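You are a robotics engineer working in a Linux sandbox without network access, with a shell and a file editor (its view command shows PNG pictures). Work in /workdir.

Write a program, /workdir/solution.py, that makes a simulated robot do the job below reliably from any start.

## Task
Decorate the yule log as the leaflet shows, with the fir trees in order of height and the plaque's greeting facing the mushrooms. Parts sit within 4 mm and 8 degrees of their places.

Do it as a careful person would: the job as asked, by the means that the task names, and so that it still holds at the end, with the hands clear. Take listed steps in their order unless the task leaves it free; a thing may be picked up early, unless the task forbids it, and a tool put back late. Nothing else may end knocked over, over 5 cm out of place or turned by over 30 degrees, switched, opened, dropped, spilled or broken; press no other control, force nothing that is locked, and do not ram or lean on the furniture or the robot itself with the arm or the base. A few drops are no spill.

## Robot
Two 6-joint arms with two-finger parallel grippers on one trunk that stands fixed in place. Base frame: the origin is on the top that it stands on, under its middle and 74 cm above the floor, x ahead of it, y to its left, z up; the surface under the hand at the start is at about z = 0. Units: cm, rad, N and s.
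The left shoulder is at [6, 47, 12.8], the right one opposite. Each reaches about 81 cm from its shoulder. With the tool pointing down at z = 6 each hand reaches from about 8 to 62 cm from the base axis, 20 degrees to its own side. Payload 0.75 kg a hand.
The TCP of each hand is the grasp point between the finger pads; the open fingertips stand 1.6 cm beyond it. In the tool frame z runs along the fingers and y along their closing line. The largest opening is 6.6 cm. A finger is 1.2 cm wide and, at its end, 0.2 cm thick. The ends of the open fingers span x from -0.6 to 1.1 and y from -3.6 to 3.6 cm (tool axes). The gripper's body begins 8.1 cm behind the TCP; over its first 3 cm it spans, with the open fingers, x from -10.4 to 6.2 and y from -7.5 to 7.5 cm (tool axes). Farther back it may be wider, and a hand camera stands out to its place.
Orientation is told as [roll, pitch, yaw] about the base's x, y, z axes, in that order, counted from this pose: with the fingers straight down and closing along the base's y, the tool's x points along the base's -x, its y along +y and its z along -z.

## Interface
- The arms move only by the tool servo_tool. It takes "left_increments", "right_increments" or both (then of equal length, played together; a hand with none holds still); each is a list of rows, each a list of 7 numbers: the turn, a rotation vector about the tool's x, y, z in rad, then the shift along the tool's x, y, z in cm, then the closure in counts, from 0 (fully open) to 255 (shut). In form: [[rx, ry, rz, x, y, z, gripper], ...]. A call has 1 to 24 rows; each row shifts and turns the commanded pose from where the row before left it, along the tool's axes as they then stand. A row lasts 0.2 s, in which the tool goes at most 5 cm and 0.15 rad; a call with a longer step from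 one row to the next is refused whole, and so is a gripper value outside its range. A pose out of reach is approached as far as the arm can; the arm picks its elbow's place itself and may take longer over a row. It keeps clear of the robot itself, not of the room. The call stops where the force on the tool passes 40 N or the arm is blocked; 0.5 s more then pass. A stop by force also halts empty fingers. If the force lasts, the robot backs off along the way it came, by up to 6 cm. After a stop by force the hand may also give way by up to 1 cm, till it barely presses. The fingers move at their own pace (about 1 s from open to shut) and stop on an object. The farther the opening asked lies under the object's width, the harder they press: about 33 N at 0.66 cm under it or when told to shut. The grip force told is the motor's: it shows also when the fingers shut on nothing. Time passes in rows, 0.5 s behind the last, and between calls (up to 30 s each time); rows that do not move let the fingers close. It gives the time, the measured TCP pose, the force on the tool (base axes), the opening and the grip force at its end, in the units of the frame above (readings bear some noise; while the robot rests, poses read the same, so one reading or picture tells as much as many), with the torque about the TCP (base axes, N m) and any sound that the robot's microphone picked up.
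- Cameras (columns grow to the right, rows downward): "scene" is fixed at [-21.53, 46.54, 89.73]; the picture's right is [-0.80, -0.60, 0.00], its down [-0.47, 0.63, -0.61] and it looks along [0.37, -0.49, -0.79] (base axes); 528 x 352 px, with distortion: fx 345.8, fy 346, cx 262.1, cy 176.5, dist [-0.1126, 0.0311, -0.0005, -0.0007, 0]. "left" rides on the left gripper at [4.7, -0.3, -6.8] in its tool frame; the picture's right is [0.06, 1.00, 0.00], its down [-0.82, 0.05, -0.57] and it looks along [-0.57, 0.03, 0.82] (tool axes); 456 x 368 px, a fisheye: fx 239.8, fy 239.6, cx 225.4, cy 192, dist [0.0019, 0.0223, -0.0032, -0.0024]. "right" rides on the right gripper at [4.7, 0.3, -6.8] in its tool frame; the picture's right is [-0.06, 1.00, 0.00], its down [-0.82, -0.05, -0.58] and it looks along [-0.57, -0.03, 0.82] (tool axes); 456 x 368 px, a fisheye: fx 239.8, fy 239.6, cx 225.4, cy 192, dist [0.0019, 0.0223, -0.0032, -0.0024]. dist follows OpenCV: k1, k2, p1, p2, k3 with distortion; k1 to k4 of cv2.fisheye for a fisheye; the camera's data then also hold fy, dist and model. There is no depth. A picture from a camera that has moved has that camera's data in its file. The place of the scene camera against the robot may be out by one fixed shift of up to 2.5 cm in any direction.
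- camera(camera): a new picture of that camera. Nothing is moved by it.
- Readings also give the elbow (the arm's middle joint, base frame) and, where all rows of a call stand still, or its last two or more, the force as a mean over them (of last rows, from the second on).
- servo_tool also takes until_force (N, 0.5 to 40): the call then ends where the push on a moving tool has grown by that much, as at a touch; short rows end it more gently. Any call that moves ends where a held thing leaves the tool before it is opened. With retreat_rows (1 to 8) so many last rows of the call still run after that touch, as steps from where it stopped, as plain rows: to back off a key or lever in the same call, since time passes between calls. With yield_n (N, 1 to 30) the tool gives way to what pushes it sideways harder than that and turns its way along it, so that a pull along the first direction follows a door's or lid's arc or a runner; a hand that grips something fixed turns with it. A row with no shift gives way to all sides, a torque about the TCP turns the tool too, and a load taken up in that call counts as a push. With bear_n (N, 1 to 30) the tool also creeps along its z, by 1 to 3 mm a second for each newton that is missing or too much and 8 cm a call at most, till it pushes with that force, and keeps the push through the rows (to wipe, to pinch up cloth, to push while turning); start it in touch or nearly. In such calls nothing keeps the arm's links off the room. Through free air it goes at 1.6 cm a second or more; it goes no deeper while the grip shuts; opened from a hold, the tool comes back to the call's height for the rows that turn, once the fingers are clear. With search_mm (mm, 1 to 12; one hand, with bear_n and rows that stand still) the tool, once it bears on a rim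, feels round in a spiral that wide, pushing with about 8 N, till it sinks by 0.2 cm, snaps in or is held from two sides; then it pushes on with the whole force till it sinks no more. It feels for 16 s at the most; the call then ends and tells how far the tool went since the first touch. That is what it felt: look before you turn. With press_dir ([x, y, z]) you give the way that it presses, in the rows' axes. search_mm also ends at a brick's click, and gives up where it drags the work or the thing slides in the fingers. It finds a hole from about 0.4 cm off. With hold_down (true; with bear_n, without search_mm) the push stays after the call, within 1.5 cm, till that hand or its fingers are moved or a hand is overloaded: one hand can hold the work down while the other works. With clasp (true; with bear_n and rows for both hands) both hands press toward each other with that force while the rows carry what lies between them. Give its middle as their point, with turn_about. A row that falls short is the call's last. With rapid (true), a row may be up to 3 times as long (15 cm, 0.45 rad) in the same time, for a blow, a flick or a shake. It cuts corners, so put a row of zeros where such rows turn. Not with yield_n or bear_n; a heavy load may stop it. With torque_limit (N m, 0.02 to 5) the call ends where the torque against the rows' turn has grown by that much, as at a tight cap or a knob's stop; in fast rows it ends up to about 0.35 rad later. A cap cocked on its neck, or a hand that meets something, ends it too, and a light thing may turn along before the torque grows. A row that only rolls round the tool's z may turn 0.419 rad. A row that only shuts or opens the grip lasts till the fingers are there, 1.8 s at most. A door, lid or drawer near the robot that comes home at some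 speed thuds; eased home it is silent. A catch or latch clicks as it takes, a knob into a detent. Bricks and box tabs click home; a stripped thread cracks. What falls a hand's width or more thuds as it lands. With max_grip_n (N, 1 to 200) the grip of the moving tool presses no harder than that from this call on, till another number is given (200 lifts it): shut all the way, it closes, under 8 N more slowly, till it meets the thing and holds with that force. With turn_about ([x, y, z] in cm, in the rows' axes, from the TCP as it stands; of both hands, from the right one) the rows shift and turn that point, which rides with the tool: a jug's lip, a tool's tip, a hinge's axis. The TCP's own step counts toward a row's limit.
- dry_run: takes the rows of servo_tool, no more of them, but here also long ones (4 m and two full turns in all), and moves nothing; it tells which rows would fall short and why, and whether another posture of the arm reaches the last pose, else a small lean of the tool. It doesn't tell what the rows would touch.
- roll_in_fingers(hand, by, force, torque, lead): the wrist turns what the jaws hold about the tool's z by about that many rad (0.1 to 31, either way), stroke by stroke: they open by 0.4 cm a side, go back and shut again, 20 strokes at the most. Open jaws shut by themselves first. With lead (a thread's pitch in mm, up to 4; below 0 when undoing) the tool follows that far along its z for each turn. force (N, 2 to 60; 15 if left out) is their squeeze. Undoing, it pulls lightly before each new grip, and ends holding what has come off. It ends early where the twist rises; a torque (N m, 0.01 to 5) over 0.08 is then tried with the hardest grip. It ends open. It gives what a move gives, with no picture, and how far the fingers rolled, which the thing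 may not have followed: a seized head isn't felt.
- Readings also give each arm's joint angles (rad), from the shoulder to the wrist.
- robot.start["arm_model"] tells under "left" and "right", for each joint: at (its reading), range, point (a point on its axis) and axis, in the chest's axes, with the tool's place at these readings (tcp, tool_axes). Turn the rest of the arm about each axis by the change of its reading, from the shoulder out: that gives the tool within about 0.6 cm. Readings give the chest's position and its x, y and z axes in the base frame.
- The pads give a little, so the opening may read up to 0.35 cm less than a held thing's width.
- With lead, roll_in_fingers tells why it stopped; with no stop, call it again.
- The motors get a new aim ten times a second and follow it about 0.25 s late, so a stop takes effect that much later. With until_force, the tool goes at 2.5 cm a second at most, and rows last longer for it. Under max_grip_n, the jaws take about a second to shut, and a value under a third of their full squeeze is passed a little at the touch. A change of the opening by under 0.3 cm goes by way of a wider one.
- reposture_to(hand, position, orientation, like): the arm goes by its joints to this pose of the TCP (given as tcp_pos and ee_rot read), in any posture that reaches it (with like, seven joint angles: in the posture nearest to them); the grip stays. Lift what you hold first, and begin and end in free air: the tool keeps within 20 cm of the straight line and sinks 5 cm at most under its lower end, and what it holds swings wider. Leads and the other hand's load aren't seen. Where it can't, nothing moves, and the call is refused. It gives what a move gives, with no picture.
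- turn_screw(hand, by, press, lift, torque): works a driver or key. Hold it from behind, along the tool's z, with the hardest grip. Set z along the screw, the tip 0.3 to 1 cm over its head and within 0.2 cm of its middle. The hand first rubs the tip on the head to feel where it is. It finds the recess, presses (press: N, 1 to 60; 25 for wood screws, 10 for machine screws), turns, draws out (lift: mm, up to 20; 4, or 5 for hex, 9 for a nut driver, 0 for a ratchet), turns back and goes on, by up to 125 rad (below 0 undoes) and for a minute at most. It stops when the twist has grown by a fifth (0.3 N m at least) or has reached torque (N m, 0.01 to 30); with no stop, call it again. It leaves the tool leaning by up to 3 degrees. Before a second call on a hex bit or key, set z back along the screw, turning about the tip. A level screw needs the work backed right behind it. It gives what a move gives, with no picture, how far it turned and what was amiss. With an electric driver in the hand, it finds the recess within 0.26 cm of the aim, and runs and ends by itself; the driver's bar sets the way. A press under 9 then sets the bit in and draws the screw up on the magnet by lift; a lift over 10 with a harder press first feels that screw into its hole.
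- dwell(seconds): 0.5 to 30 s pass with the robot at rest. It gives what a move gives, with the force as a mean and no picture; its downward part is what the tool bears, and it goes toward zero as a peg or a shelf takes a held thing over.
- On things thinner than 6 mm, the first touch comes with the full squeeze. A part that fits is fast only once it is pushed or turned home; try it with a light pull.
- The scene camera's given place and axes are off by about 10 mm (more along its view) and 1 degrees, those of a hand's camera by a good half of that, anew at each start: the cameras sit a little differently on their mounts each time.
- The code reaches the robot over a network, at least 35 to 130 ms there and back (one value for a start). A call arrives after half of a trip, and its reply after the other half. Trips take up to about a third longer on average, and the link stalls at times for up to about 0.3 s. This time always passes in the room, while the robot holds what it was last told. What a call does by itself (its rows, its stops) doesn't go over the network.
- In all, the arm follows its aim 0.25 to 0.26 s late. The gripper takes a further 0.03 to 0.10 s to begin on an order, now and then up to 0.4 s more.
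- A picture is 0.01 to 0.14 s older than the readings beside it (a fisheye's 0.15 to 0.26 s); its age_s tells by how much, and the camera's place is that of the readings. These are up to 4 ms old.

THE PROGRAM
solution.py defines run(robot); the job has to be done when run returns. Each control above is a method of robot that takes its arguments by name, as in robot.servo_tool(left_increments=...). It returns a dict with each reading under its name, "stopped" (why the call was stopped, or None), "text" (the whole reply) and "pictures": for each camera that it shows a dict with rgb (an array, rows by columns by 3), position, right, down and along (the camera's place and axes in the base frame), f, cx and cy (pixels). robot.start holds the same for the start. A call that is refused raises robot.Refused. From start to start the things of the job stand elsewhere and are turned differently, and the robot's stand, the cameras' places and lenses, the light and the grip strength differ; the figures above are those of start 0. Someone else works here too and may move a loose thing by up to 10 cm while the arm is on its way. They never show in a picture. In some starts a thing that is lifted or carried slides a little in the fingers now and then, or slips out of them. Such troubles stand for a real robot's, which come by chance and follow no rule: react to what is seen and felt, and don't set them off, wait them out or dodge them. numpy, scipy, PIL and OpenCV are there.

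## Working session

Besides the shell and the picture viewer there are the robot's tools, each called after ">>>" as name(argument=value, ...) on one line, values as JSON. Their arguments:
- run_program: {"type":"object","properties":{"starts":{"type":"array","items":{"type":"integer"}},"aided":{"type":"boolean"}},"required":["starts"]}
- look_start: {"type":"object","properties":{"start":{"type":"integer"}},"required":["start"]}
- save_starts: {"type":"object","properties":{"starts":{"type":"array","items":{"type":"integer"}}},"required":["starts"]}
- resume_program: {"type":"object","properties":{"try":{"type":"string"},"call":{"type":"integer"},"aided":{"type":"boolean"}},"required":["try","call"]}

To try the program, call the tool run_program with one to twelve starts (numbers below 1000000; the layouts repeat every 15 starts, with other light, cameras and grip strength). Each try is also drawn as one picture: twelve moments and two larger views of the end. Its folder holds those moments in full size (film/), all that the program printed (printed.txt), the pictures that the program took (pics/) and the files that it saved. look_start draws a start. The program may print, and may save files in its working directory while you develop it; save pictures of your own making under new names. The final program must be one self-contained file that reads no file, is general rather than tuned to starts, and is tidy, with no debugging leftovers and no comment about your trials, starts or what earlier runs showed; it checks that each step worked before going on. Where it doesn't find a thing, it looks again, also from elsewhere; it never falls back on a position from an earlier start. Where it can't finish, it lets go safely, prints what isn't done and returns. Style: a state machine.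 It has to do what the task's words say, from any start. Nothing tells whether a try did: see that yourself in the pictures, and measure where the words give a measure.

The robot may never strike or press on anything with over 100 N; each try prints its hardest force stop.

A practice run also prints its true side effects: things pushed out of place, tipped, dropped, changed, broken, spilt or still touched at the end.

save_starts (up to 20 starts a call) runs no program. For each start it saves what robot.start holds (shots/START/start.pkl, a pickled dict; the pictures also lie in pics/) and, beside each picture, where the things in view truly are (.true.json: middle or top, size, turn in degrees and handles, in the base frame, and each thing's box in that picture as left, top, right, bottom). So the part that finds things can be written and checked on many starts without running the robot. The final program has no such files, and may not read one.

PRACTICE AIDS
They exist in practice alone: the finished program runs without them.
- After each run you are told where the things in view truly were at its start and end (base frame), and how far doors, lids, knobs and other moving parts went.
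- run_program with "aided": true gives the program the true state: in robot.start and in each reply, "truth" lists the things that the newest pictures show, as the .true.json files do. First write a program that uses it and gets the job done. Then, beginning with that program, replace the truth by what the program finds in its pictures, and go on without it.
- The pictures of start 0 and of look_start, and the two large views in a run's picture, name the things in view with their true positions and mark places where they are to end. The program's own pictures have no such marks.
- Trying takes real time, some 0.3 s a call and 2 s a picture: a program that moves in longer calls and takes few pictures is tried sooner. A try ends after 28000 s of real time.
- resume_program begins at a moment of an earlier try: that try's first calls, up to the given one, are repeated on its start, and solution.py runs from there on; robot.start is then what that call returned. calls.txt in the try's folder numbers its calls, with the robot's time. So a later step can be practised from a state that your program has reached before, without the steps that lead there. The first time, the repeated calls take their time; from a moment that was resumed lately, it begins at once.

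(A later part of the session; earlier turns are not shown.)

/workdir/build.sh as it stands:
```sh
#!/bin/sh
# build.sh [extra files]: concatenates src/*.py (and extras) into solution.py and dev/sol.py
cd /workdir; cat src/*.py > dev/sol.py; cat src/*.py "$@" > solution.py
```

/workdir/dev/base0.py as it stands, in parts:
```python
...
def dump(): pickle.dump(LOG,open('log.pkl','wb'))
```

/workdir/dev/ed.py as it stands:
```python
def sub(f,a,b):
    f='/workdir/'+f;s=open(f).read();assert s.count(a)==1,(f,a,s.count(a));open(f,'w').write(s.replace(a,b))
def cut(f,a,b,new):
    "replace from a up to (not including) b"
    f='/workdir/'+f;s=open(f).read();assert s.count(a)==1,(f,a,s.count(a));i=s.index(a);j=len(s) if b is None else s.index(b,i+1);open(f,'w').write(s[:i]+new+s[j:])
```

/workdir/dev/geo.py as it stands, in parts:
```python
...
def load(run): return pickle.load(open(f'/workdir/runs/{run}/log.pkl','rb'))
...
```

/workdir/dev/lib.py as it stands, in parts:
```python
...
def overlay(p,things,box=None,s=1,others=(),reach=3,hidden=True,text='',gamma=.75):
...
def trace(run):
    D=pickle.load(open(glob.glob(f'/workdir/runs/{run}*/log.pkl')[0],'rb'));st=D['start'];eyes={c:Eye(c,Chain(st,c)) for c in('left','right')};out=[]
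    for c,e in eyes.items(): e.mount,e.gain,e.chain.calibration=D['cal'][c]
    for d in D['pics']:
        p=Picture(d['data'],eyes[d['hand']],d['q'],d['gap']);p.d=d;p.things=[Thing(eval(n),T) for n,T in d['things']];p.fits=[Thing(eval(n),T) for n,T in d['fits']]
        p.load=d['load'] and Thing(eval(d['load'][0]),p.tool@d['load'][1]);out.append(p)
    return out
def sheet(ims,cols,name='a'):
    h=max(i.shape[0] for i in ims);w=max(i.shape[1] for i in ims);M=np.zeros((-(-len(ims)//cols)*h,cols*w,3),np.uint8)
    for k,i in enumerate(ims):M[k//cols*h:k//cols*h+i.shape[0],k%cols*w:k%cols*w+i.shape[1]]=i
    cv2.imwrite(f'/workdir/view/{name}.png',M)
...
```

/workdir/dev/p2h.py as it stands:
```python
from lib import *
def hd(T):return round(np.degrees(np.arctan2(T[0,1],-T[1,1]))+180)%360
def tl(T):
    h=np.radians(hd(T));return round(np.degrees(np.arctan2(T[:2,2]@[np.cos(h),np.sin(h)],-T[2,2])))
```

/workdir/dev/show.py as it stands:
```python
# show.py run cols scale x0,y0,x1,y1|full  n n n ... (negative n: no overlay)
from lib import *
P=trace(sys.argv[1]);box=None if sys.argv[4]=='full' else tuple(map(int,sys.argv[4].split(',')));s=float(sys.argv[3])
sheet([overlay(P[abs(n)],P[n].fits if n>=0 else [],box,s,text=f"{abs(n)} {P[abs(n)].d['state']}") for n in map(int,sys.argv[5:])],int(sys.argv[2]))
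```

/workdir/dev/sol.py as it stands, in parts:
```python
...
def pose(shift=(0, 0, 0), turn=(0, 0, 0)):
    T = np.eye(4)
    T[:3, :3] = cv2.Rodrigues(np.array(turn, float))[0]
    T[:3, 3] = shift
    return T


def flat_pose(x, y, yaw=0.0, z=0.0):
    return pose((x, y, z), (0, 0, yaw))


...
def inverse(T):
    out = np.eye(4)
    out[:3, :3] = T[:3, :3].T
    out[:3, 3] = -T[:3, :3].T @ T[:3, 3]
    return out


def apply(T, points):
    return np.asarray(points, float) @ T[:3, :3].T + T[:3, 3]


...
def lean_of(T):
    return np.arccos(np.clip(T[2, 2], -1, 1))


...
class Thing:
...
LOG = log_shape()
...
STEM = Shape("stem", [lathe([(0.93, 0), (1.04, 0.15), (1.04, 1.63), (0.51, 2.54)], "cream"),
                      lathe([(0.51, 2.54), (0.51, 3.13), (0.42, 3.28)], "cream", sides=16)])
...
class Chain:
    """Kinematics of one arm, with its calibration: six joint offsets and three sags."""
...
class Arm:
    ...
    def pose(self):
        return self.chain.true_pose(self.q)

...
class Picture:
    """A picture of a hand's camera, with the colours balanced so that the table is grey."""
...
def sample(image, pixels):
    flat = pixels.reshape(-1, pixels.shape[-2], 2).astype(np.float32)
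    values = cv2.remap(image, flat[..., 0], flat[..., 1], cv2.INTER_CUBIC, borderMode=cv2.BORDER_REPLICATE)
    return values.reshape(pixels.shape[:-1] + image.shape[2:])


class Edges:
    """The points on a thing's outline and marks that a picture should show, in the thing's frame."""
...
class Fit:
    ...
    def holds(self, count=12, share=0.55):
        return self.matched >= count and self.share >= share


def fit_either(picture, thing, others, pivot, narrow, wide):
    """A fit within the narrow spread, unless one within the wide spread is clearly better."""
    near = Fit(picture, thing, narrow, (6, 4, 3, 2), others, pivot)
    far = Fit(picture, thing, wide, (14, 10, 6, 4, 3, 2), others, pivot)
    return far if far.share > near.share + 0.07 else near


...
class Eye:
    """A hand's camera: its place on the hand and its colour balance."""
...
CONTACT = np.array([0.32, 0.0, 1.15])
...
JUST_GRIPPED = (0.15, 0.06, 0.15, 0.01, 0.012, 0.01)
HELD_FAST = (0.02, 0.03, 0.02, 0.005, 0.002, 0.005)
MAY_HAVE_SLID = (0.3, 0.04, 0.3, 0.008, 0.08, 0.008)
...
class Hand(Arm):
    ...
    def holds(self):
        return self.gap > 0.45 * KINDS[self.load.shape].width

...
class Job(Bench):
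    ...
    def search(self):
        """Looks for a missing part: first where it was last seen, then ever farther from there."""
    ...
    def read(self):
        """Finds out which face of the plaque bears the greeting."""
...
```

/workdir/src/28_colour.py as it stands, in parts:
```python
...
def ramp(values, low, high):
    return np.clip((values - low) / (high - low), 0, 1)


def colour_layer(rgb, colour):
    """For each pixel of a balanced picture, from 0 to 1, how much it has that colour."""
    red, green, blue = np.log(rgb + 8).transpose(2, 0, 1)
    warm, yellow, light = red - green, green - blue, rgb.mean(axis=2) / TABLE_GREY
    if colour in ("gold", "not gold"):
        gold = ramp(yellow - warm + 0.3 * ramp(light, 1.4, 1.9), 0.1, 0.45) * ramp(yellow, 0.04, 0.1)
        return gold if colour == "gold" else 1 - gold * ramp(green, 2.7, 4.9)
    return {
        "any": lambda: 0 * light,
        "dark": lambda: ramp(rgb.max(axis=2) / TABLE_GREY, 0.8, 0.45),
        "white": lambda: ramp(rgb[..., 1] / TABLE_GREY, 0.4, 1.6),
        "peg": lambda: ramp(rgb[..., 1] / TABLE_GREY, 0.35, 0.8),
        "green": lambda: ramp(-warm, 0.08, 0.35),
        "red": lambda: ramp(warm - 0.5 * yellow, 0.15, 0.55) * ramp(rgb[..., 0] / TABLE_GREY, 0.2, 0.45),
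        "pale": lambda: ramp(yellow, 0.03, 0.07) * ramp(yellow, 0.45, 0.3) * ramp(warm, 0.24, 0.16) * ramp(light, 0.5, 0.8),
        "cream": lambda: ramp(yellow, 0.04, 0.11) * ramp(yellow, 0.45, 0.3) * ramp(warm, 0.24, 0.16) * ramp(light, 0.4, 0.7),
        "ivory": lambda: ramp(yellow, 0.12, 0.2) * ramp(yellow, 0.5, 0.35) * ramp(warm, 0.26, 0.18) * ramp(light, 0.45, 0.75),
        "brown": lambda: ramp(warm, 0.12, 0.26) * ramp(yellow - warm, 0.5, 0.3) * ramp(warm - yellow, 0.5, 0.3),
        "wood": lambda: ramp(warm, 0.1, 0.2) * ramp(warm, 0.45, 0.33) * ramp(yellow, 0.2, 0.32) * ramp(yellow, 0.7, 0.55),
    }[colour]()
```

```bash
cd /workdir; sed -n 440,458p runs/016_start34/trace.txt | cut -c1-200; sed -n 514,530p runs/016_start34/trace.txt | cut -c1-200; grep -n "^==" runs/016_start34/trace.txt | sed -n '60,100p' | cut -c1-60 | tr '\n' ';'
```

```text
  move left 1 by [-0.06 -0.09  0.12] miss mm [ 0.76 -0.93  0.81] deg 0.2
  move left 2 by [-0.08  0.09 -0.4 ] miss mm [ 0.77 -0.22 -0.29] deg 0.2
  move left 2 by [-0.08  0.02 -0.37] miss mm [1.11 0.01 2.56] deg 0.4
  move left 3 by [-0.11 -0.   -0.65] miss mm [0.61 0.14 3.01] deg 0.4
== release left stem cpu 58 t 706.6
  move left 1 by [0. 0. 0.] miss mm [ 0.02 -0.01  0.2 ] deg 0.1
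  move left 5 by [0.  0.  4.5] miss mm [-0.25 -0.84  0.15] deg 0.4
== verify left stem cpu 58 t 712.9
  pic 71 left tcp [11.87  6.39  8.12] gap 3.13 believed [11.91  6.4   2.44] truth stem [11.5, 6.2, 2.5] yaw -57.0 tilt 0 onlog [-4.9  8.4  2.5]
    fit log 197/228 mm [0.07 0.15 1.22] deg [0.15 0.14 0.22]
    fit stem 27/27 mm [ 0.2  -0.13  0.12] deg [ 0.04 -0.06 -0.01]
    fit stem 27/27 mm [ 0.21 -0.13  0.3 ] deg [ 0.07 -0.44 -0.11]
== choose left stem cpu 59 t 712.9
== fetch right stem cpu 61 t 712.9
  move left 13 by [ 6.13 27.61 17.88] miss mm [-4.36  2.44  0.49] deg 2.2
  move right 15 by [-15.03  42.25 -19.03] miss mm [ 0.39  0.42 -4.22] deg 0.9
  pic 72 right tcp [2.77 8.35 6.8 ] gap 4.24 believed [2.5  8.23 1.64] truth stem [2.2, 8.0, 1.7] yaw 103.0 tilt 0
    fit stem 32/46 mm [ 0.35  0.42 -1.5 ] deg [-0.03 -0.03 -0.03]
  move right 2 by [-0.17 -0.07 -2.86] miss mm [2.61 1.6  2.41] deg 0.5
== recover right stem cpu 86 t 811.0
  move right 1 by [0. 0. 0.] miss mm [ 0.52  0.51 -0.17] deg 0.2
  move left 3 by [ 0.   -0.    1.56] miss mm [ 0.19  0.29 -0.06] deg 0.3
  move left 2 by [-0.06 -0.13 -1.05] miss mm [0.51 0.54 1.38] deg 0.4
  move left 1 by [-0.05 -0.05 -0.25] miss mm [1.1  0.42 0.44] deg 0.3
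  move left 1 by [-0.11 -0.04 -0.25] miss mm [ 0.66 -0.35  1.22] deg 0.4
  move left 1 by [-0.07  0.04 -0.25] miss mm [ 0.65  0.24 -0.66] deg 0.3
  move left 1 by [-0.06 -0.02 -0.25] miss mm [ 0.92 -0.81 -1.03] deg 0.2
  move left 1 by [-0.09  0.08 -0.25] miss mm [ 0.8  -1.74  1.72] deg 0.5
  move left 1 by [-0.08  0.17 -0.25] miss mm [1.04 0.22 0.3 ] deg 0.4
  move left 2 by [-0.1  -0.02 -0.4 ] miss mm [0.76 0.04 0.39] deg 0.4
  move left 2 by [-0.08 -0.   -0.44] miss mm [ 0.5   0.56 -0.99] deg 0.4
  move left 2 by [-0.05 -0.06 -0.3 ] miss mm [ 0.83 -1.24  2.21] deg 0.4
  move left 1 by [0. 0. 0.] miss mm [ 0.54  0.37 -0.01] deg 0.2
  move left 5 by [-0.  -0.   4.5] miss mm [ 0.13  0.74 -1.21] deg 0.2
  move left 12 by [15.23 25.7  18.83] miss mm [-4.95 -1.31  1.2 ] deg 3.1
== choose right stem cpu 86 t 864.1
512:== carry right stem cpu 67 t 811.0;514:== recover right stem cpu 86 t 811.0;530:== choose right stem cpu 86 t 864.1;531:== fetch right stem cpu 89 t 864.1;547:== carry right stem cpu 89 t 889.0;555:== insert right stem cpu 90 t 902.3;571:== release right stem cpu 91 t 921.5;574:== verify right stem cpu 91 t 927.1;595:== choose right stem cpu 93 t 953.8;596:== fetch left cap cpu 100 t 953.8;613:== carry left cap cpu 101 t 985.5;621:== insert left cap cpu 101 t 994.5;637:== release left cap cpu 102 t 1013.9;640:== verify left cap cpu 102 t 1019.3;645:== choose left cap cpu 102 t 1019.3;646:== fetch middle cap cpu 106 t 1019.3;660:== carry middle cap cpu 106 t 1042.9;668:== insert middle cap cpu 107 t 1053.8;681:== release middle cap cpu 108 t 1068.1;684:== verify middle cap cpu 108 t 1073.5;689:== choose middle cap cpu 108 t 1073.5;690:== fetch right cap cpu 111 t 1073.5;703:== carry right cap cpu 112 t 1094.9;711:== insert right cap cpu 112 t 1102.7;728:== release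 right cap cpu 113 t 1123.5;731:== verify right cap cpu 113 t 1128.9;752:== recover right cap cpu 115 t 1146.1;756:== choose right cap cpu 115 t 1160.5;757:== search right cap cpu 115 t 1160.5;766:== choose right cap cpu 116 t 1180.7;767:== inspect right cap cpu 116 t 1180.7;818:== recover right cap cpu 124 t 1231.8;822:== choose right cap cpu 124 t 1242.9;823:== search medium fir tree cpu 124 t 1242.9;832:== choose medium fir tree cpu 126 t 1264.6;833:== inspect medium fir tree cpu 126 t 1264.6;862:== recover medium fir tree cpu 133 t 1305.6;866:== choose medium fir tree cpu 133 t 1316.3;867:== search left end plate cpu 133 t 1316.3;884:== choose left end plate cpu 135 t 1338.6;885:== inspect left end plate cpu 135 t 1338.6;
```

```bash
cd /workdir; sed -n 688,745p runs/016_start34/trace.txt | cut -c1-190
```

```text
    fit cap 47/49 mm [0.88 0.87 1.13] deg [-0.13  0.44 -0.11]
== choose middle cap cpu 108 t 1073.5
== fetch right cap cpu 111 t 1073.5
  move right 14 by [ -7.96 -32.02  -3.2 ] miss mm [1.63 1.17 1.63] deg 0.6
  pic 101 right tcp [  4.19 -31.39   6.64] gap 5.57 believed [  4.21 -31.6    0.9 ] truth cap [4.3, -31.9, 0.9] yaw 52.0 tilt 0
    fit cap 47/50 mm [ 1.27 -0.4  -0.49] deg [-0.01  0.01 -0.  ]
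  move right 2 by [-0.06 -0.44 -3.23] miss mm [1.04 0.82 0.13] deg 0.2
  move right 1 by [-0.1  -0.08 -0.01] miss mm [0.23 0.43 0.23] deg 0.1
  pic 102 right tcp [  4.11 -31.83   3.46] gap 5.57 believed [  4.27 -31.97   0.85] truth cap [4.3, -31.9, 0.9] yaw 52.0 tilt 0
    fit cap 56/62 mm [ 0.63  0.54 -0.01] deg [-0.01  0.02 -0.06]
  move right 1 by [ 0.11 -0.01 -1.55] miss mm [-0.78  0.57 -0.  ] deg 0.0
  pic 103 right tcp [  4.01 -31.87   1.93] gap 3.26 believed [  4.21 -32.08   0.87] truth cap [4.2, -32.0, 0.9] yaw 52.0 tilt 0
    fit cap 55/59 mm [-0.38  0.11 -0.4 ] deg [-0.03  0.19  0.02]
    fit cap 54/58 mm [-0.23 -0.04 -0.77] deg [0.  1.4 0. ]
  move right 3 by [-0.  0.  2.] miss mm [-0.14 -0.47  0.13] deg 0.1
== carry right cap cpu 112 t 1094.9
  move right 13 by [ 7.52 21.12  3.64] miss mm [-3.06 -1.47 -0.18] deg 0.2
  pic 104 right tcp [ 11.19 -10.88   7.58] gap 3.26 believed [ 11.49 -10.8    6.56] truth cap [11.1, -10.8, 6.6] yaw 111.0 tilt 0 onlog [-5.3 -8.6  6.6]
    fit cap 29/59 mm [ 0.1  -0.04  0.02] deg [ 0.01 -0.   -0.  ]
    fit cap 32/59 mm [-0.07  0.06  1.51] deg [0.02 2.57 0.01]
    fit log 187/235 mm [-0.14 -0.77  0.55] deg [-0.33  0.1  -0.28]
    => onlog [-5.36 -8.57  6.5 ] lean 0.3
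  move right 2 by [ 0.32  0.03 -0.52] miss mm [-1.01  0.72 -1.21] deg 0.4
== insert right cap cpu 112 t 1102.7
  move right 1 by [ 0.1  -0.07 -0.28] miss mm [-0.78 -0.98 -0.97] deg 0.3
  pic 105 right tcp [ 11.42 -10.93   6.59] gap 3.26 believed [ 11.7  -10.85   5.57] truth cap [11.3, -10.9, 5.6] yaw 111.0 tilt 0 onlog [-5.1 -8.7  5.6]
    fit cap 38/60 mm [-0.01 -0.04 -0.06] deg [ 0.02  0.   -0.  ]
    fit cap 34/56 mm [ 0.23 -0.12 -0.82] deg [ 0.02  0.73 -0.  ]
    fit log 184/227 mm [0.34 0.36 0.79] deg [-0.35  0.12 -0.05]
    => onlog [-5.16 -8.63  5.5 ] lean 0.3
  move right 1 by [ 0.12  0.1  -0.25] miss mm [-0.83 -0.71  0.37] deg 0.3
  move right 1 by [ 0.08  0.07 -0.06] miss mm [ 0.12 -0.66 -1.13] deg 0.3
  move right 1 by [-0.01  0.07  0.11] miss mm [-0.08  1.49  0.67] deg 0.3
  move right 1 by [ 0.01 -0.15 -0.07] miss mm [0.1  1.96 0.75] deg 0.2
  move right 1 by [-0.01 -0.2  -0.08] miss mm [-0.02 -0.73 -0.62] deg 0.2
  move right 1 by [0.   0.07 0.06] miss mm [-0.15  0.15 -0.14] deg 0.1
  move right 2 by [ 0.01 -0.02 -0.33] miss mm [ 0.86 -0.74 -0.01] deg 0.2
  move right 2 by [-0.09  0.07 -0.33] miss mm [ 1.08 -0.37 -0.05] deg 0.3
  move right 2 by [-0.11  0.04 -0.33] miss mm [ 0.16  0.08 -0.94] deg 0.3
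  move right 1 by [-0.02 -0.01 -0.24] miss mm [0.95 1.36 1.5 ] deg 0.4
== release right cap cpu 113 t 1123.5
  move right 1 by [0. 0. 0.] miss mm [0.  0.3 0.2] deg 0.0
  move right 5 by [-0.   0.   4.5] miss mm [-0.54 -1.36 -0.62] deg 0.3
== verify right cap cpu 113 t 1128.9
  pic 106 right tcp [ 11.55 -10.78   9.62] gap 4.37 believed [ 11.82 -10.78   4.18] truth stem [10.6, -10.4, 2.3] yaw -102.0 tilt 67 onlog [-5.8 -8.2  2.3]
    fit log 165/225 mm [-0.37 -0.71  0.86] deg [-0.52  0.1  -0.01]
    fit cap 3/52 mm [ 0.13 -0.28  0.05] deg [0.   0.01 0.  ]
    fit cap 2/52 mm [ 1.85 -3.53  1.66] deg [ 1.08 -0.02 -0.02]
  move right 3 by [-3.78 -0.11  3.89] miss mm [-0.75  1.05  0.54] deg 0.3
  pic 107 right tcp [  7.71 -10.74  13.6 ] gap 6.54 believed [ 11.78 -10.88   4.18] truth stem [10.6, -10.4, 2.3] yaw -102.0 tilt 67 onlog [-5.8 -8.2  2.3]
  move right 7 by [ 2.7  -3.9  -0.08] miss mm [ 0.81 -0.26 -0.91] deg 0.3
  pic 108 right tcp [ 10.45 -14.6   13.46] gap 6.54 believed [ 11.78 -10.88   4.18] truth stem [10.6, -10.4, 2.3] yaw -102.0 tilt 67 onlog [-5.8 -8.2  2.3]
  move right 11 by [0.83 5.08 0.77] miss mm [ 2.19  1.19 -0.22] deg 0.1
  pic 109 right tcp [11.43 -9.41 14.22] gap 6.54 believed [ 11.78 -10.88   4.18] truth stem [10.6, -10.4, 2.3] yaw -102.0 tilt 67 onlog [-5.8 -8.2  2.3]
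    fit log 165/212 mm [-0.23  0.3  -0.2 ] deg [-0.41  0.21  0.18]
    fit cap 0/36 mm [ 0.14 -0.09  0.07] deg [ 0.01  0.01 -0.  ]
    fit cap 3/36 mm [ 0.98 -0.72  0.81] deg [ 0.32  0.91 -0.05]
    fit log 157/198 mm [0.19 2.85 0.51] deg [ 0.05 -0.11 -0.02]
```

```bash
cd /workdir; sed -n 531,595p runs/016_start34/trace.txt | cut -c1-170 | grep -v "^  move"; cd dev; python show.py 016_start34 4 1.5 120,40,340,260 -103 -104 -105 -106 
```

```text
== fetch right stem cpu 89 t 864.1
  pic 80 left tcp [2.75 8.42 7.2 ] gap 4.21 believed [2.66 8.22 1.81] truth stem [2.3, 7.9, 1.7] yaw 103.0 tilt 0
    fit stem 31/34 mm [-1.45  0.03 -0.87] deg [-0.01 -0.03  0.  ]
  pic 81 left tcp [3.24 8.31 3.98] gap 4.21 believed [2.79 8.15 1.73] truth stem [2.3, 7.9, 1.7] yaw 103.0 tilt 0
    fit stem 38/42 mm [ 0.59 -0.61 -0.21] deg [ 0.04  0.   -0.02]
  pic 82 left tcp [3.27 8.22 2.38] gap 1.93 believed [2.91 8.02 1.68] truth stem [2.3, 7.7, 1.7] yaw 103.0 tilt 0
    fit stem 24/33 mm [ 0.11  0.15 -0.52] deg [-0.   0.1 -0. ]
    fit stem 26/36 mm [-0.23  0.15  0.19] deg [-0.06  0.64 -0.01]
== carry right stem cpu 89 t 889.0
  pic 83 left tcp [ 11.41 -10.58   5.83] gap 1.93 believed [ 11.82 -10.6    5.18] truth stem [11.6, -10.8, 5.1] yaw -108.0 tilt 1 onlog [-4.8 -8.6  5.1]
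    fit stem 13/33 mm [-0.07 -0.11 -0.05] deg [-0.02  0.01 -0.  ]
    fit stem 19/29 mm [-2.51 -0.11  0.33] deg [-0.05 -5.87 -0.01]
    fit log 149/175 mm [-1.19  0.64  0.55] deg [ 0.04  0.1  -0.29]
    => onlog [-5.06 -8.55  5.07] lean 6.1
== insert right stem cpu 90 t 902.3
  pic 84 left tcp [ 11.39 -10.34   4.15] gap 1.93 believed [ 11.67 -10.34   3.47] truth stem [11.6, -10.5, 3.5] yaw -108.0 tilt 5 onlog [-4.8 -8.3  3.5]
    fit stem 12/31 mm [ 0.03 -0.08  0.04] deg [-0.04 -0.01 -0.01]
    fit stem 21/29 mm [-1.85 -0.14  1.41] deg [-0.05 -2.97 -0.  ]
    fit log 99/179 mm [ 0.19 -0.64  0.66] deg [-0.09 -0.19 -0.14]
    => onlog [-5.15 -8.23  3.25] lean 3.4
== release right stem cpu 91 t 921.5
== verify right stem cpu 91 t 927.1
  pic 85 left tcp [ 11.49 -10.81   8.17] gap 3.13 believed [ 11.66 -10.62   2.44] truth stem [10.4, -10.5, 2.5] yaw -103.0 tilt 60 onlog [-6.  -8.3  2.5]
    fit log 118/191 mm [-0.19  0.08 -1.2 ] deg [ 0.   -0.1   0.01]
    fit stem 8/19 mm [-0.02 -0.49  0.05] deg [ 0.1  -0.01 -0.01]
    fit stem 13/29 mm [ 3.69 -0.91  2.12] deg [2.57 0.97 0.13]
  pic 86 right tcp [  7.61 -12.18  11.8 ] gap 6.58 believed [ 11.64 -10.61   2.44] truth stem [10.4, -10.5, 2.5] yaw -103.0 tilt 60 onlog [-6.  -8.3  2.5]
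  pic 87 right tcp [  9.98 -14.28  11.86] gap 6.58 believed [ 11.64 -10.61   2.44] truth stem [10.4, -10.5, 2.5] yaw -103.0 tilt 60 onlog [-6.  -8.3  2.5]
  pic 88 right tcp [10.91 -9.35 12.53] gap 6.58 believed [ 11.64 -10.61   2.44] truth stem [10.4, -10.5, 2.5] yaw -103.0 tilt 60 onlog [-6.  -8.3  2.5]
    fit log 191/236 mm [ 1.9  -1.93 -0.17] deg [-0.36  0.2  -0.32]
    fit stem 6/20 mm [ 0.52 -0.47 -0.15] deg [ 0.07  0.1  -0.  ]
    fit stem 8/18 mm [ 1.4  -0.32 -0.4 ] deg [-0.82  0.83 -0.04]
    fit log 194/229 mm [-0.28  2.16  0.46] deg [-0.02 -0.03  0.12]
    fit stem 3/20 mm [ 0.92 -0.03 -0.17] deg [0.01 0.17 0.  ]
    fit stem 5/18 mm [ 2.06 -0.75 -0.07] deg [-0.32 -0.65 -0.01]
    fit log 136/155 mm [-2.62 -2.79  0.4 ] deg [-0.05  0.04  0.17]
    fit stem 7/14 mm [ 0.56 -0.61 -0.26] deg [ 0.17  0.11 -0.  ]
    fit stem 13/18 mm [ 0.9  -1.19 -0.11] deg [3.49 0.93 0.08]
== choose right stem cpu 93 t 953.8
```

View /workdir/view/a.png

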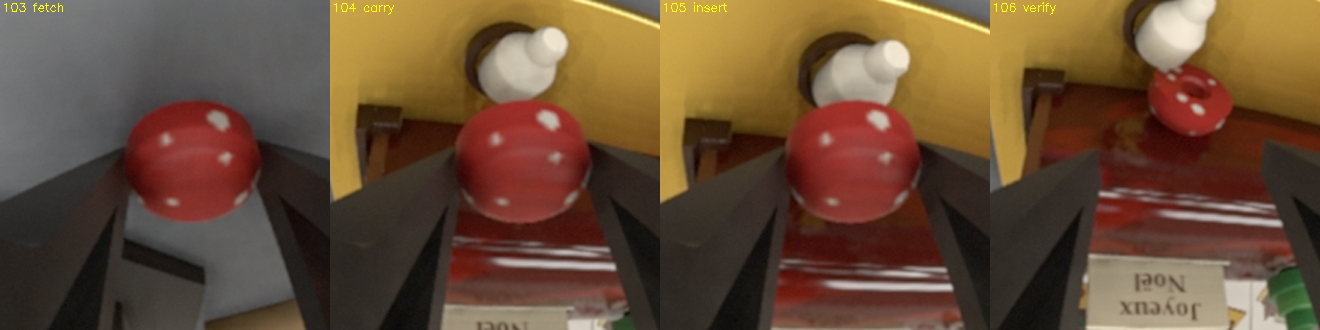

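```bash
cd /workdir; sed -n 547,574p runs/016_start34/trace.txt | cut -c1-120 | grep  "^  move"; cd dev; python show.py 016_start34 4 1.5 120,40,340,260 82 83 84 85 -82 -83 -84 -85; cp ../view/a.png ../view/b.png;  python show.py 016_start34 3 1 full 86 87 88; python -c "
from lib import *
from p2h import hd,tl
P=trace('016_start34')
for n in (82,83,84): print(hd(P[n].tool),tl(P[n].tool))"
```

```text
  move left 28 by [  8.1  -18.62   1.1 ] miss mm [ 0.73 -0.6   6.  ] deg 0.6
  move left 2 by [-0.05  0.03 -1.1 ] miss mm [ 0.36  1.58 -0.46] deg 0.4
  move left 1 by [-0.04 -0.16 -0.35] miss mm [ 0.43  1.7  -1.84] deg 0.3
  move left 1 by [ 0.07 -0.29 -0.01] miss mm [ 1.45  0.23 -0.74] deg 0.3
  move left 1 by [-0.15 -0.02  0.07] miss mm [ 1.42  0.94 -2.6 ] deg 0.1
  move left 1 by [-0.14 -0.09  0.26] miss mm [ 1.54 -1.17  3.84] deg 0.4
  move left 1 by [-0.15  0.12 -0.25] miss mm [ 1.27  1.34 -4.34] deg 0.6
  move left 1 by [-0.13 -0.13  0.3 ] miss mm [-0.88  0.26 -3.87] deg 0.3
  move left 1 by [ 0.09 -0.03  0.39] miss mm [-0.06  0.95  0.68] deg 0.1
  move left 2 by [ 0.01 -0.1  -0.39] miss mm [ 0.18  0.66 -2.25] deg 0.3
  move left 1 by [-0.02 -0.07 -0.17] miss mm [0.08 0.05 1.67] deg 0.1
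  move left 3 by [-0.01 -0.01 -0.56] miss mm [-0.05 -0.45  5.63] deg 0.4
  move left 1 by [0. 0. 0.] miss mm [0.72 0.49 0.48] deg 0.2
  move left 5 by [-0.   0.   4.5] miss mm [-0.02 -1.35  0.29] deg 0.3
30 -5
179 -4
179 -10
```

View /workdir/view/b.png

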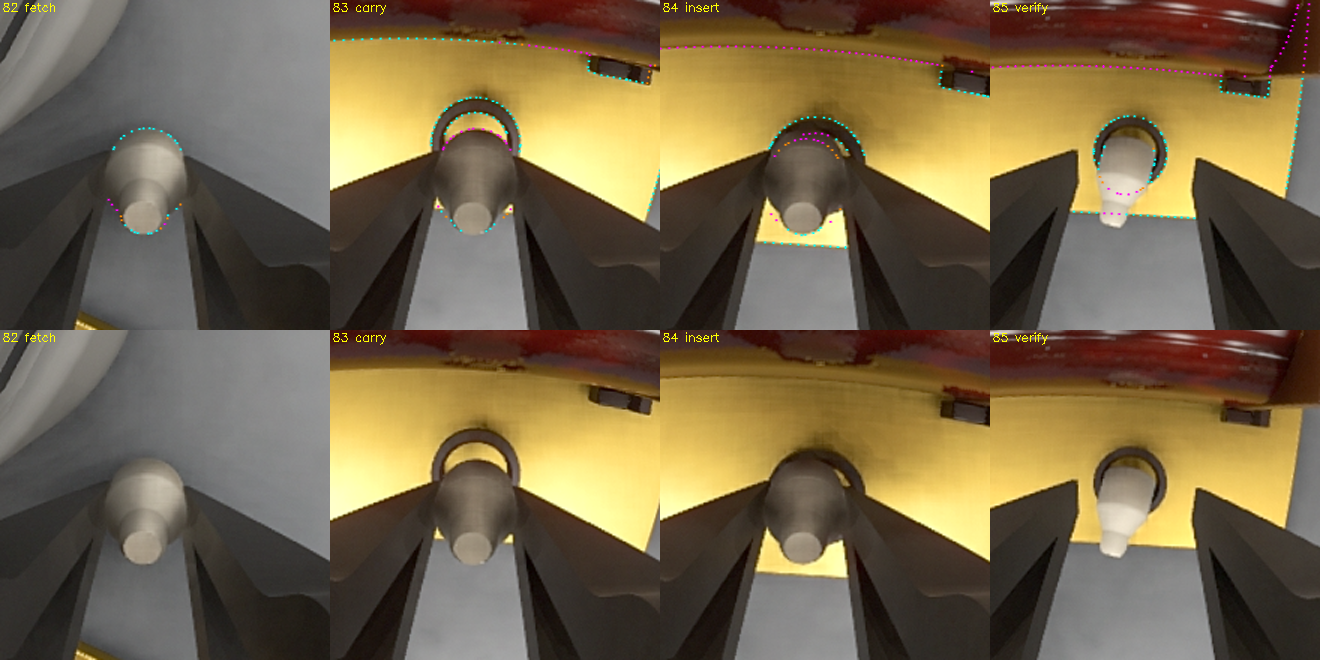

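```bash
cd /workdir
cat > dev/h1.py <<'E'
from lib import *
import re
for run in sorted(glob.glob('/workdir/runs/01[456]_start*')):
    L=open(run+'/trace.txt').read().split('\n');state='';n=0
    for i,l in enumerate(L):
        if l.startswith('=='): state=l.split(' cpu')[0][3:]
        if l.startswith('  pic') and state.split()[0] in('carry','insert','fetch','hand_over') and i+2<len(L):
            m=[re.match(r'    fit (\w+) (\d+)/(\d+) mm (.*) deg (.*)',x) for x in L[i+1:i+3]]
            if all(m) and m[0][1]==m[1][1]!='log':
                n+=1;a,b=[int(x[2])/max(int(x[3]),1) for x in m]
                if b>a+.07: print(run[-7:],state,l.split()[1],'tilt',re.search(r'tilt (\d+)',l)[1],f'{m[0][2]}/{m[0][3]} {m[1][2]}/{m[1][3]}',m[1][4],m[1][5])
E
cd dev; python h1.py | cut -c1-130 | sed 's/  */ /g'
```

```text
start22 insert right end plate 24 tilt 7 52/88 61/92 [-0.26 -0.01 0.43] [0.21 0.01 0.06]
start22 insert left end plate 30 tilt 7 48/96 60/101 [ 1.2 -0.11 -1.2 ] [ 0.18 0.79 -0.29]
start22 fetch plaque 57 tilt 1 47/67 59/75 [ 1.07 -0.11 -2.11] [-0.02 2.29 0.24]
start22 insert middle stem 72 tilt 6 18/42 33/39 [-0.28 0.03 0.84] [-0.09 -4.23 0. ]
start22 insert middle stem 74 tilt 4 29/40 32/40 [-0.14 0.14 0.36] [ 0.18 -1.74 0. ]
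start22 fetch left stem 78 tilt 0 23/45 26/41 [-2.06 -0.13 1.63] [-0.03 -6.41 0.01]
_start0 insert right end plate 26 tilt 7 49/91 55/86 [-1.51 0.09 1.69] [-0.01 -0.03 0.28]
_start0 insert left end plate 32 tilt 7 28/47 31/46 [ 0.36 -0.02 0.18] [ 0.12 0.55 -0. ]
_start0 fetch plaque 56 tilt 0 32/40 34/39 [-0.74 -0.07 0.59] [-0.09 1.72 -0.05]
start22 insert right end plate 26 tilt 7 50/87 59/82 [-2.13 -0.1 2.5 ] [ 0.11 -0.06 0.07]
start22 insert left end plate 32 tilt 7 50/93 62/97 [ 0.92 -0.05 -1.51] [-0.24 0.29 -0.12]
start22 carry medium fir tree 43 tilt 1 58/90 71/97 [ 0.68 -0.08 -0.41] [ 0.11 2.58 -0.08]
start22 carry small fir tree 49 tilt 1 55/81 62/81 [ 0.62 -0.1 -0.37] [ 0.26 2.97 -0.24]
start22 carry plaque 57 tilt 9 70/112 87/113 [ 1.34 -0.02 -1.14] [-0.46 0.66 -0.17]
start22 carry right cap 94 tilt 2 16/58 26/63 [ 2.07 -0.02 -1.78] [-0.08 -3.96 0.05]
start30 fetch right end plate 20 tilt 1 50/56 56/57 [ 0.68 -0.21 0.85] [ 0.58 2.22 -0.39]
start30 hand_over right end plate 21 tilt 2 60/80 69/82 [-0.71 0.29 1.14] [-0.67 0.14 0.23]
start30 insert plaque 62 tilt 9 60/83 68/84 [ 0.25 -0.01 0.5 ] [-0.01 -1.13 0.04]
start31 insert left end plate 50 tilt 7 24/38 32/39 [ 0.1 -0.01 0.5 ] [-0.04 1.57 0.09]
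start31 insert tall fir tree 56 tilt 1 87/129 92/122 [-0.27 -0.02 0.16] [ 0.07 -1.34 -0.05]
start32 carry middle stem 63 tilt 0 38/48 43/49 [ 0.9 0. -1.16] [-0.05 -0.98 0.01]
start32 fetch left stem 68 tilt 0 23/51 26/45 [-3.9 -0.01 1.59] [-0.04 -6.06 0.01]
start32 carry left stem 69 tilt 6 22/45 46/51 [ 4.02 -0.03 -3.45] [-0. 4.6 -0. ]
start32 fetch right stem 74 tilt 0 27/47 29/41 [-3.12 0.09 0.63] [-0.09 -5.69 -0.01]
start32 carry right stem 75 tilt 6 18/41 43/47 [ 3.2 -0.1 -2.15] [0.08 5.18 0. ]
start33 fetch right end plate 20 tilt 0 45/57 51/59 [ 1.19 0.19 -1.57] [ 0.54 2.47 -0.3 ]
start33 insert right end plate 26 tilt 5 39/88 50/78 [-6.7 0.05 2.62] [0.16 2.71 0.24]
start33 insert left end plate 32 tilt 7 41/61 49/60 [ 0.52 -0.09 -0.88] [-0.06 0.51 0.17]
start33 insert left cap 94 tilt 0 34/58 39/58 [ 0.37 0. -0.97] [-0.03 1.26 0.01]
start34 carry right end plate 25 tilt 7 57/88 64/87 [-0.88 0.13 0.57] [-0.71 0.2 0.1 ]
start34 carry right stem 83 tilt 1 13/33 19/29 [-2.51 -0.11 0.33] [-0.05 -5.87 -0.01]
start34 insert right stem 84 tilt 5 12/31 21/29 [-1.85 -0.14 1.41] [-0.05 -2.97 -0. ]
start35 carry right cap 100 tilt 2 11/57 19/60 [ 0.66 -0.1 -0.71] [ 0.03 -3.06 -0.04]
start35 insert right cap 101 tilt 1 47/57 53/59 [ 0.59 -0.1 -0.98] [-0.04 1.45 0.02]
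start37 insert left end plate 32 tilt 7 42/61 51/63 [ 0.72 -0.14 -0.97] [-0.23 0.3 0.1 ]
start37 carry medium fir tree 44 tilt 1 65/93 77/97 [ 0.57 -0.14 -0.51] [ 0.32 2.21 -0.25]
start37 insert small fir tree 51 tilt 0 46/78 56/81 [ 0.17 -0.01 0.53] [-0.09 2.65 0.07]
start37 carry right cap 94 tilt 1 27/53 33/55 [ 0.58 0.07 -1.72] [ 0.01 0.2 -0.01]
start38 fetch small fir tree 48 tilt 0 37/70 42/69 [-0.76 -0.06 1.95] [-0.04 1.81 0.02]
start40 insert right end plate 26 tilt 7 30/64 44/61 [-1.63 -0.1 1.56] [ 0.04 0.13 -0.35]
start40 carry medium fir tree 43 tilt 1 71/98 78/96 [ 0.69 -0.13 -0.5 ] [ 0.24 2.31 -0.22]
start40 carry left stem 69 tilt 1 15/45 34/48 [ 1.43 -0.07 -0.08] [-0.06 0.68 0.05]
start41 carry right end plate 25 tilt 7 69/91 76/90 [-1.38 -0.12 1.12] [-0.21 0.27 0.25]
start41 insert medium fir tree 44 tilt 0 69/87 74/85 [-0.1 0.01 0.74] [ 0.19 0.94 -0.11]
start41 carry right stem 75 tilt 0 13/46 47/58 [ 4.25 -0.14 -4.55] [ 0.1 1.57 -0.06]
start42 insert right end plate 26 tilt 7 57/85 66/88 [-0.29 0.07 -0.52] [0.2 0.58 0.03]
start42 insert middle cap 90 tilt 0 35/53 38/52 [-0.14 0.02 0.64] [ 0.02 -2.35 -0.01]
start43 fetch right end plate 20 tilt 0 52/57 58/59 [ 0.33 0.27 -1.44] [ 0.23 2.67 -0.48]
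start43 hand_over right end plate 24 tilt 3 56/90 62/89 [-3.53 0.01 -1.39] [ 0.08 2.46 -0.3 ]
start43 carry small fir tree 49 tilt 1 51/79 60/82 [ 0.51 -0.18 -0.52] [ 0.18 2.38 -0.15]
start43 carry plaque 57 tilt 9 64/92 74/90 [-0.77 0.24 0.68] [-0.17 0.04 -0.07]
start43 insert middle stem 70 tilt 1 18/50 43/45 [ 1.13 -0.08 0.92] [-0.03 -1.28 0. ]
start43 carry left cap 85 tilt 0 10/57 44/55 [1.51 0.04 4.02] [-0. 1.14 0. ]
```

```bash
cd /workdir/dev; cat > h2.py <<'E'
from lib import *
ims=[]
for run,ns in (('016_start32',(68,69)),('016_start41',(74,75)),('016_start43',(84,85)),('016_start35',(99,100)),('016_start37',(43,44)),('016_start33',(25,26))):
    P=trace(run)
    for n in ns:
        p=P[n];ims.append(overlay(p,[p.fits[1]],(135,70,315,250),1.8,text=f"{run[-2:]} {n} {p.d['state']}"))
sheet(ims,4)
E
python h2.py
```

```text
(no output)
```

View /workdir/view/a.png

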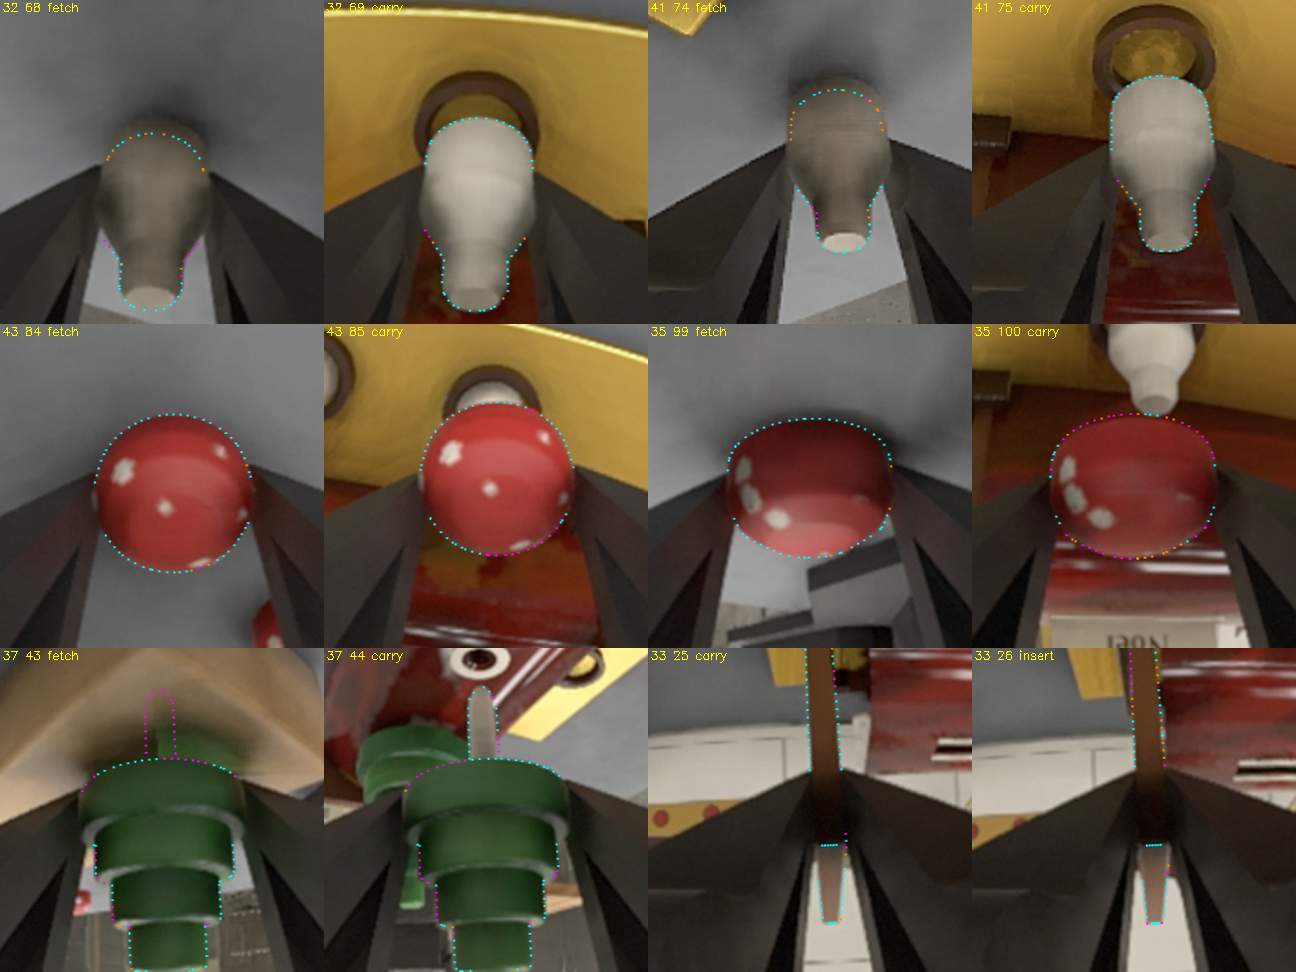

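```bash
cd /workdir/dev; cat > mkheld.py <<'E'
# collects in-hand sequences and verify pictures of traced runs into held.pkl
from lib import *
import sys
seqs=[];ver=[]
for run in sys.argv[1:]:
  for f in sorted(glob.glob(f'/workdir/runs/{run}*/log.pkl')):
    name=f.split('/')[-2];D=pickle.load(open(f,'rb'));cur={}
    for n,d in enumerate(D['pics']):
        if d['load'] and d['state'] in('fetch','hand_over','carry','insert'):
            h=d['hand']
            if h not in cur or cur[h][-1][2]['load'][0]!=d['load'][0] or d['state']=='fetch' or (d['state']=='hand_over' and cur[h][-1][2]['state']!='fetch'):
                cur[h]=[];seqs.append(cur[h])
            cur[h].append((name,n,d))
        if d['state'] in('verify','inspect'): ver.append((name,n,d))
    pickle.dump((D['start'],D['cal']),open(f'/tmp/cal_{name}.pkl','wb'))
cal={s[0][0]:pickle.load(open(f'/tmp/cal_{s[0][0]}.pkl','rb')) for s in seqs}
pickle.dump((seqs,ver,cal),open('held.pkl','wb'));print(len(seqs),sum(map(len,seqs)),len(ver))
E
python mkheld.py 016
cat >> lib.py <<'E'
def held():
    seqs,ver,cal=pickle.load(open('/workdir/dev/held.pkl','rb'));eyes={}
    for name,(st,C) in cal.items():
        for c in('left','right'):
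            e=eyes[name,c]=Eye(c,Chain(st,c));e.mount,e.gain,e.chain.calibration=C[c]
    def pic(item):
        name,n,d=item;p=Picture(d['data'],eyes[name,d['hand']],d['q'],d['gap']);p.d=d;p.tag=f'{name[-2:]}/{n}';p.things=[Thing(eval(k),T) for k,T in d['things']];p.fits=[Thing(eval(k),T) for k,T in d['fits']]
        return p
    return seqs,ver,pic
E
cat > h3.py <<'E'
from lib import *
seqs,ver,pic=held()
# colours just inside / outside the stem's outline
I=[];O=[]
for s in seqs:
    if s[0][2]['load'][0]!='STEM': continue
    for it in s:
        p=pic(it);t=Thing(STEM,p.tool@s[0][2]['load'][1]);e=Edges(p,t,[])
        for L,by in((I,-5),(O,5)):
            c=sample(p.rgb,(e.pixels+by*e.normals)[None])[0];r,g,b=np.log(c+8).T;L.append(np.c_[r-g,g-b,c.mean(1)/100,np.full(len(r),p.d['state']=='fetch')])
I=np.vstack(I);O=np.vstack(O)
for nm,A in(('in',I),('out',O)):
    for f in(1,0): print(nm,'fetch' if f else 'log');print(np.percentile(A[A[:,3]==f,:3],[2,10,25,50,75,90,98],axis=0).T)
E
python h3.py
```

```text
160 472 337
in fetch
[[0.06 0.06 0.07 0.08 0.09 0.11 0.13]
 [0.11 0.13 0.14 0.16 0.17 0.2  0.23]
 [0.29 0.37 0.51 0.72 1.02 1.28 1.51]]
in log
[[0.06 0.06 0.07 0.08 0.09 0.09 0.12]
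 [0.12 0.13 0.14 0.15 0.16 0.17 0.2 ]
 [0.41 0.53 0.8  1.06 1.26 1.38 1.53]]
out fetch
[[-0.02 -0.01 -0.01 -0.    0.01  0.04  0.07]
 [-0.02 -0.01 -0.01  0.    0.02  0.05  0.13]
 [ 0.26  0.37  0.51  0.69  0.93  1.12  1.27]]
out log
[[0.13 0.29 0.34 0.46 0.81 0.99 1.19]
 [0.11 0.26 0.5  0.72 0.97 1.09 1.26]
 [0.11 0.15 0.19 0.25 0.41 0.59 0.96]]
```

```bash
cd /workdir/dev; cat > h4.py <<'E'
from lib import *
seqs,ver,pic=held()
def evaluate(track,show=0.25,kinds=None):
    R={}
    for s in seqs:
        shape=eval(s[0][2]['load'][0])
        if kinds and shape.kind not in kinds: continue
        L=s[0][2]['load'][1].copy()
        for k,it in enumerate(s):
            p=pic(it);old=L;L,note=track(p,Thing(shape,p.tool@L),k==0);L=inverse(p.tool)@L
            T=p.tool@L;c=apply(T,(0,0,shape.height/2));tr=p.d['truth'];t=min(tr,key=lambda x:np.linalg.norm(x['centre']-c))
            lg=[x for x in tr if x['name']=='yule log'];lf=[f for f in p.fits if f.shape is LOG]
            if p.d['state'] in('carry','insert') and lg and lf:
                TL=flat_pose(*lg[0]['centre'][:2],np.radians(lg[0]['yaw']+90))
                e=apply(inverse(lf[-1].pose),c)-apply(inverse(TL),t['centre']);dt=np.degrees(lean_of(inverse(lf[-1].pose)@T))-t['tilt']
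                R.setdefault(shape.kind,[]).append([*e,dt,np.linalg.norm(apply(L,(0,0,0))-apply(old,(0,0,0)))])
                if np.linalg.norm(e)>show or abs(dt)>3.5: print(' ',p.tag,shape.kind,p.d['state'],e,round(dt,1),note)
    for k,v in R.items():
        v=np.array(v);print(k,len(v),'mean',v.mean(0)[:4],'sd',v.std(0)[:4],'max',abs(v).max(0)[:4],'jumps',(v[:,4]>.1).sum())
def old(p,t,first):
    fit=fit_either(p,t,p.things,p.tool@pose(CONTACT),JUST_GRIPPED if first else HELD_FAST,MAY_HAVE_SLID)
    return (fit.pose if fit.holds(10,.45) else t.pose),f'{fit.matched}/{fit.expected}'
if __name__=='__main__': evaluate(old,.35)
E
python h4.py
python - <<'E'
from ed import *
sub('src/28_colour.py','ramp(warm, 0.24, 0.16) * ramp(light, 0.4, 0.7)','ramp(warm, 0.24, 0.16) * ramp(light, 0.15, 0.3)')
E
cd ..; ./build.sh; cd dev; python h4.py | grep stem
```

```text
  32/32 plate insert [ 0.34  0.09 -0.08] 0.9 63/99
  34/83 stem carry [-0.26  0.05 -0.03] 5.1 19/29
  34/84 stem insert [-0.35  0.07 -0.25] -1.6 21/29
  41/102 cap carry [-1.42 -0.13 -0.06] -0.9 43/57
  41/106 cap carry [-3.84 -0.17 -0.1 ] 0.3 39/60
  41/110 cap carry [-1.28 -0.29  0.08] 0.3 52/56
plate 48 mean [ 0.13  0.04 -0.09 -0.25] sd [0.11 0.04 0.05 0.49] max [0.34 0.12 0.2  1.59] jumps 9
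tree 76 mean [-0.06  0.12  0.03 -0.2 ] sd [0.05 0.07 0.04 0.83] max [0.25 0.29 0.14 3.03] jumps 5
plaque 26 mean [-0.   -0.03  0.04  0.14] sd [0.04 0.06 0.06 0.47] max [0.09 0.2  0.14 1.27] jumps 1
stem 76 mean [-0.05 -0.01 -0.01  0.05] sd [0.06 0.05 0.06 0.83] max [0.35 0.15 0.25 5.14] jumps 8
cap 74 mean [-0.14 -0.   -0.02 -0.06] sd [0.48 0.07 0.06 0.69] max [3.84 0.29 0.13 2.9 ] jumps 4
  34/83 stem carry [-0.31  0.05 -0.14] 3.9 22/29
  34/84 stem insert [-0.26  0.06 -0.21] -4.2 21/29
stem 76 mean [-0.04 -0.01 -0.02  0.06] sd [0.06 0.05 0.05 0.8 ] max [0.31 0.15 0.21 4.21] jumps 3
```

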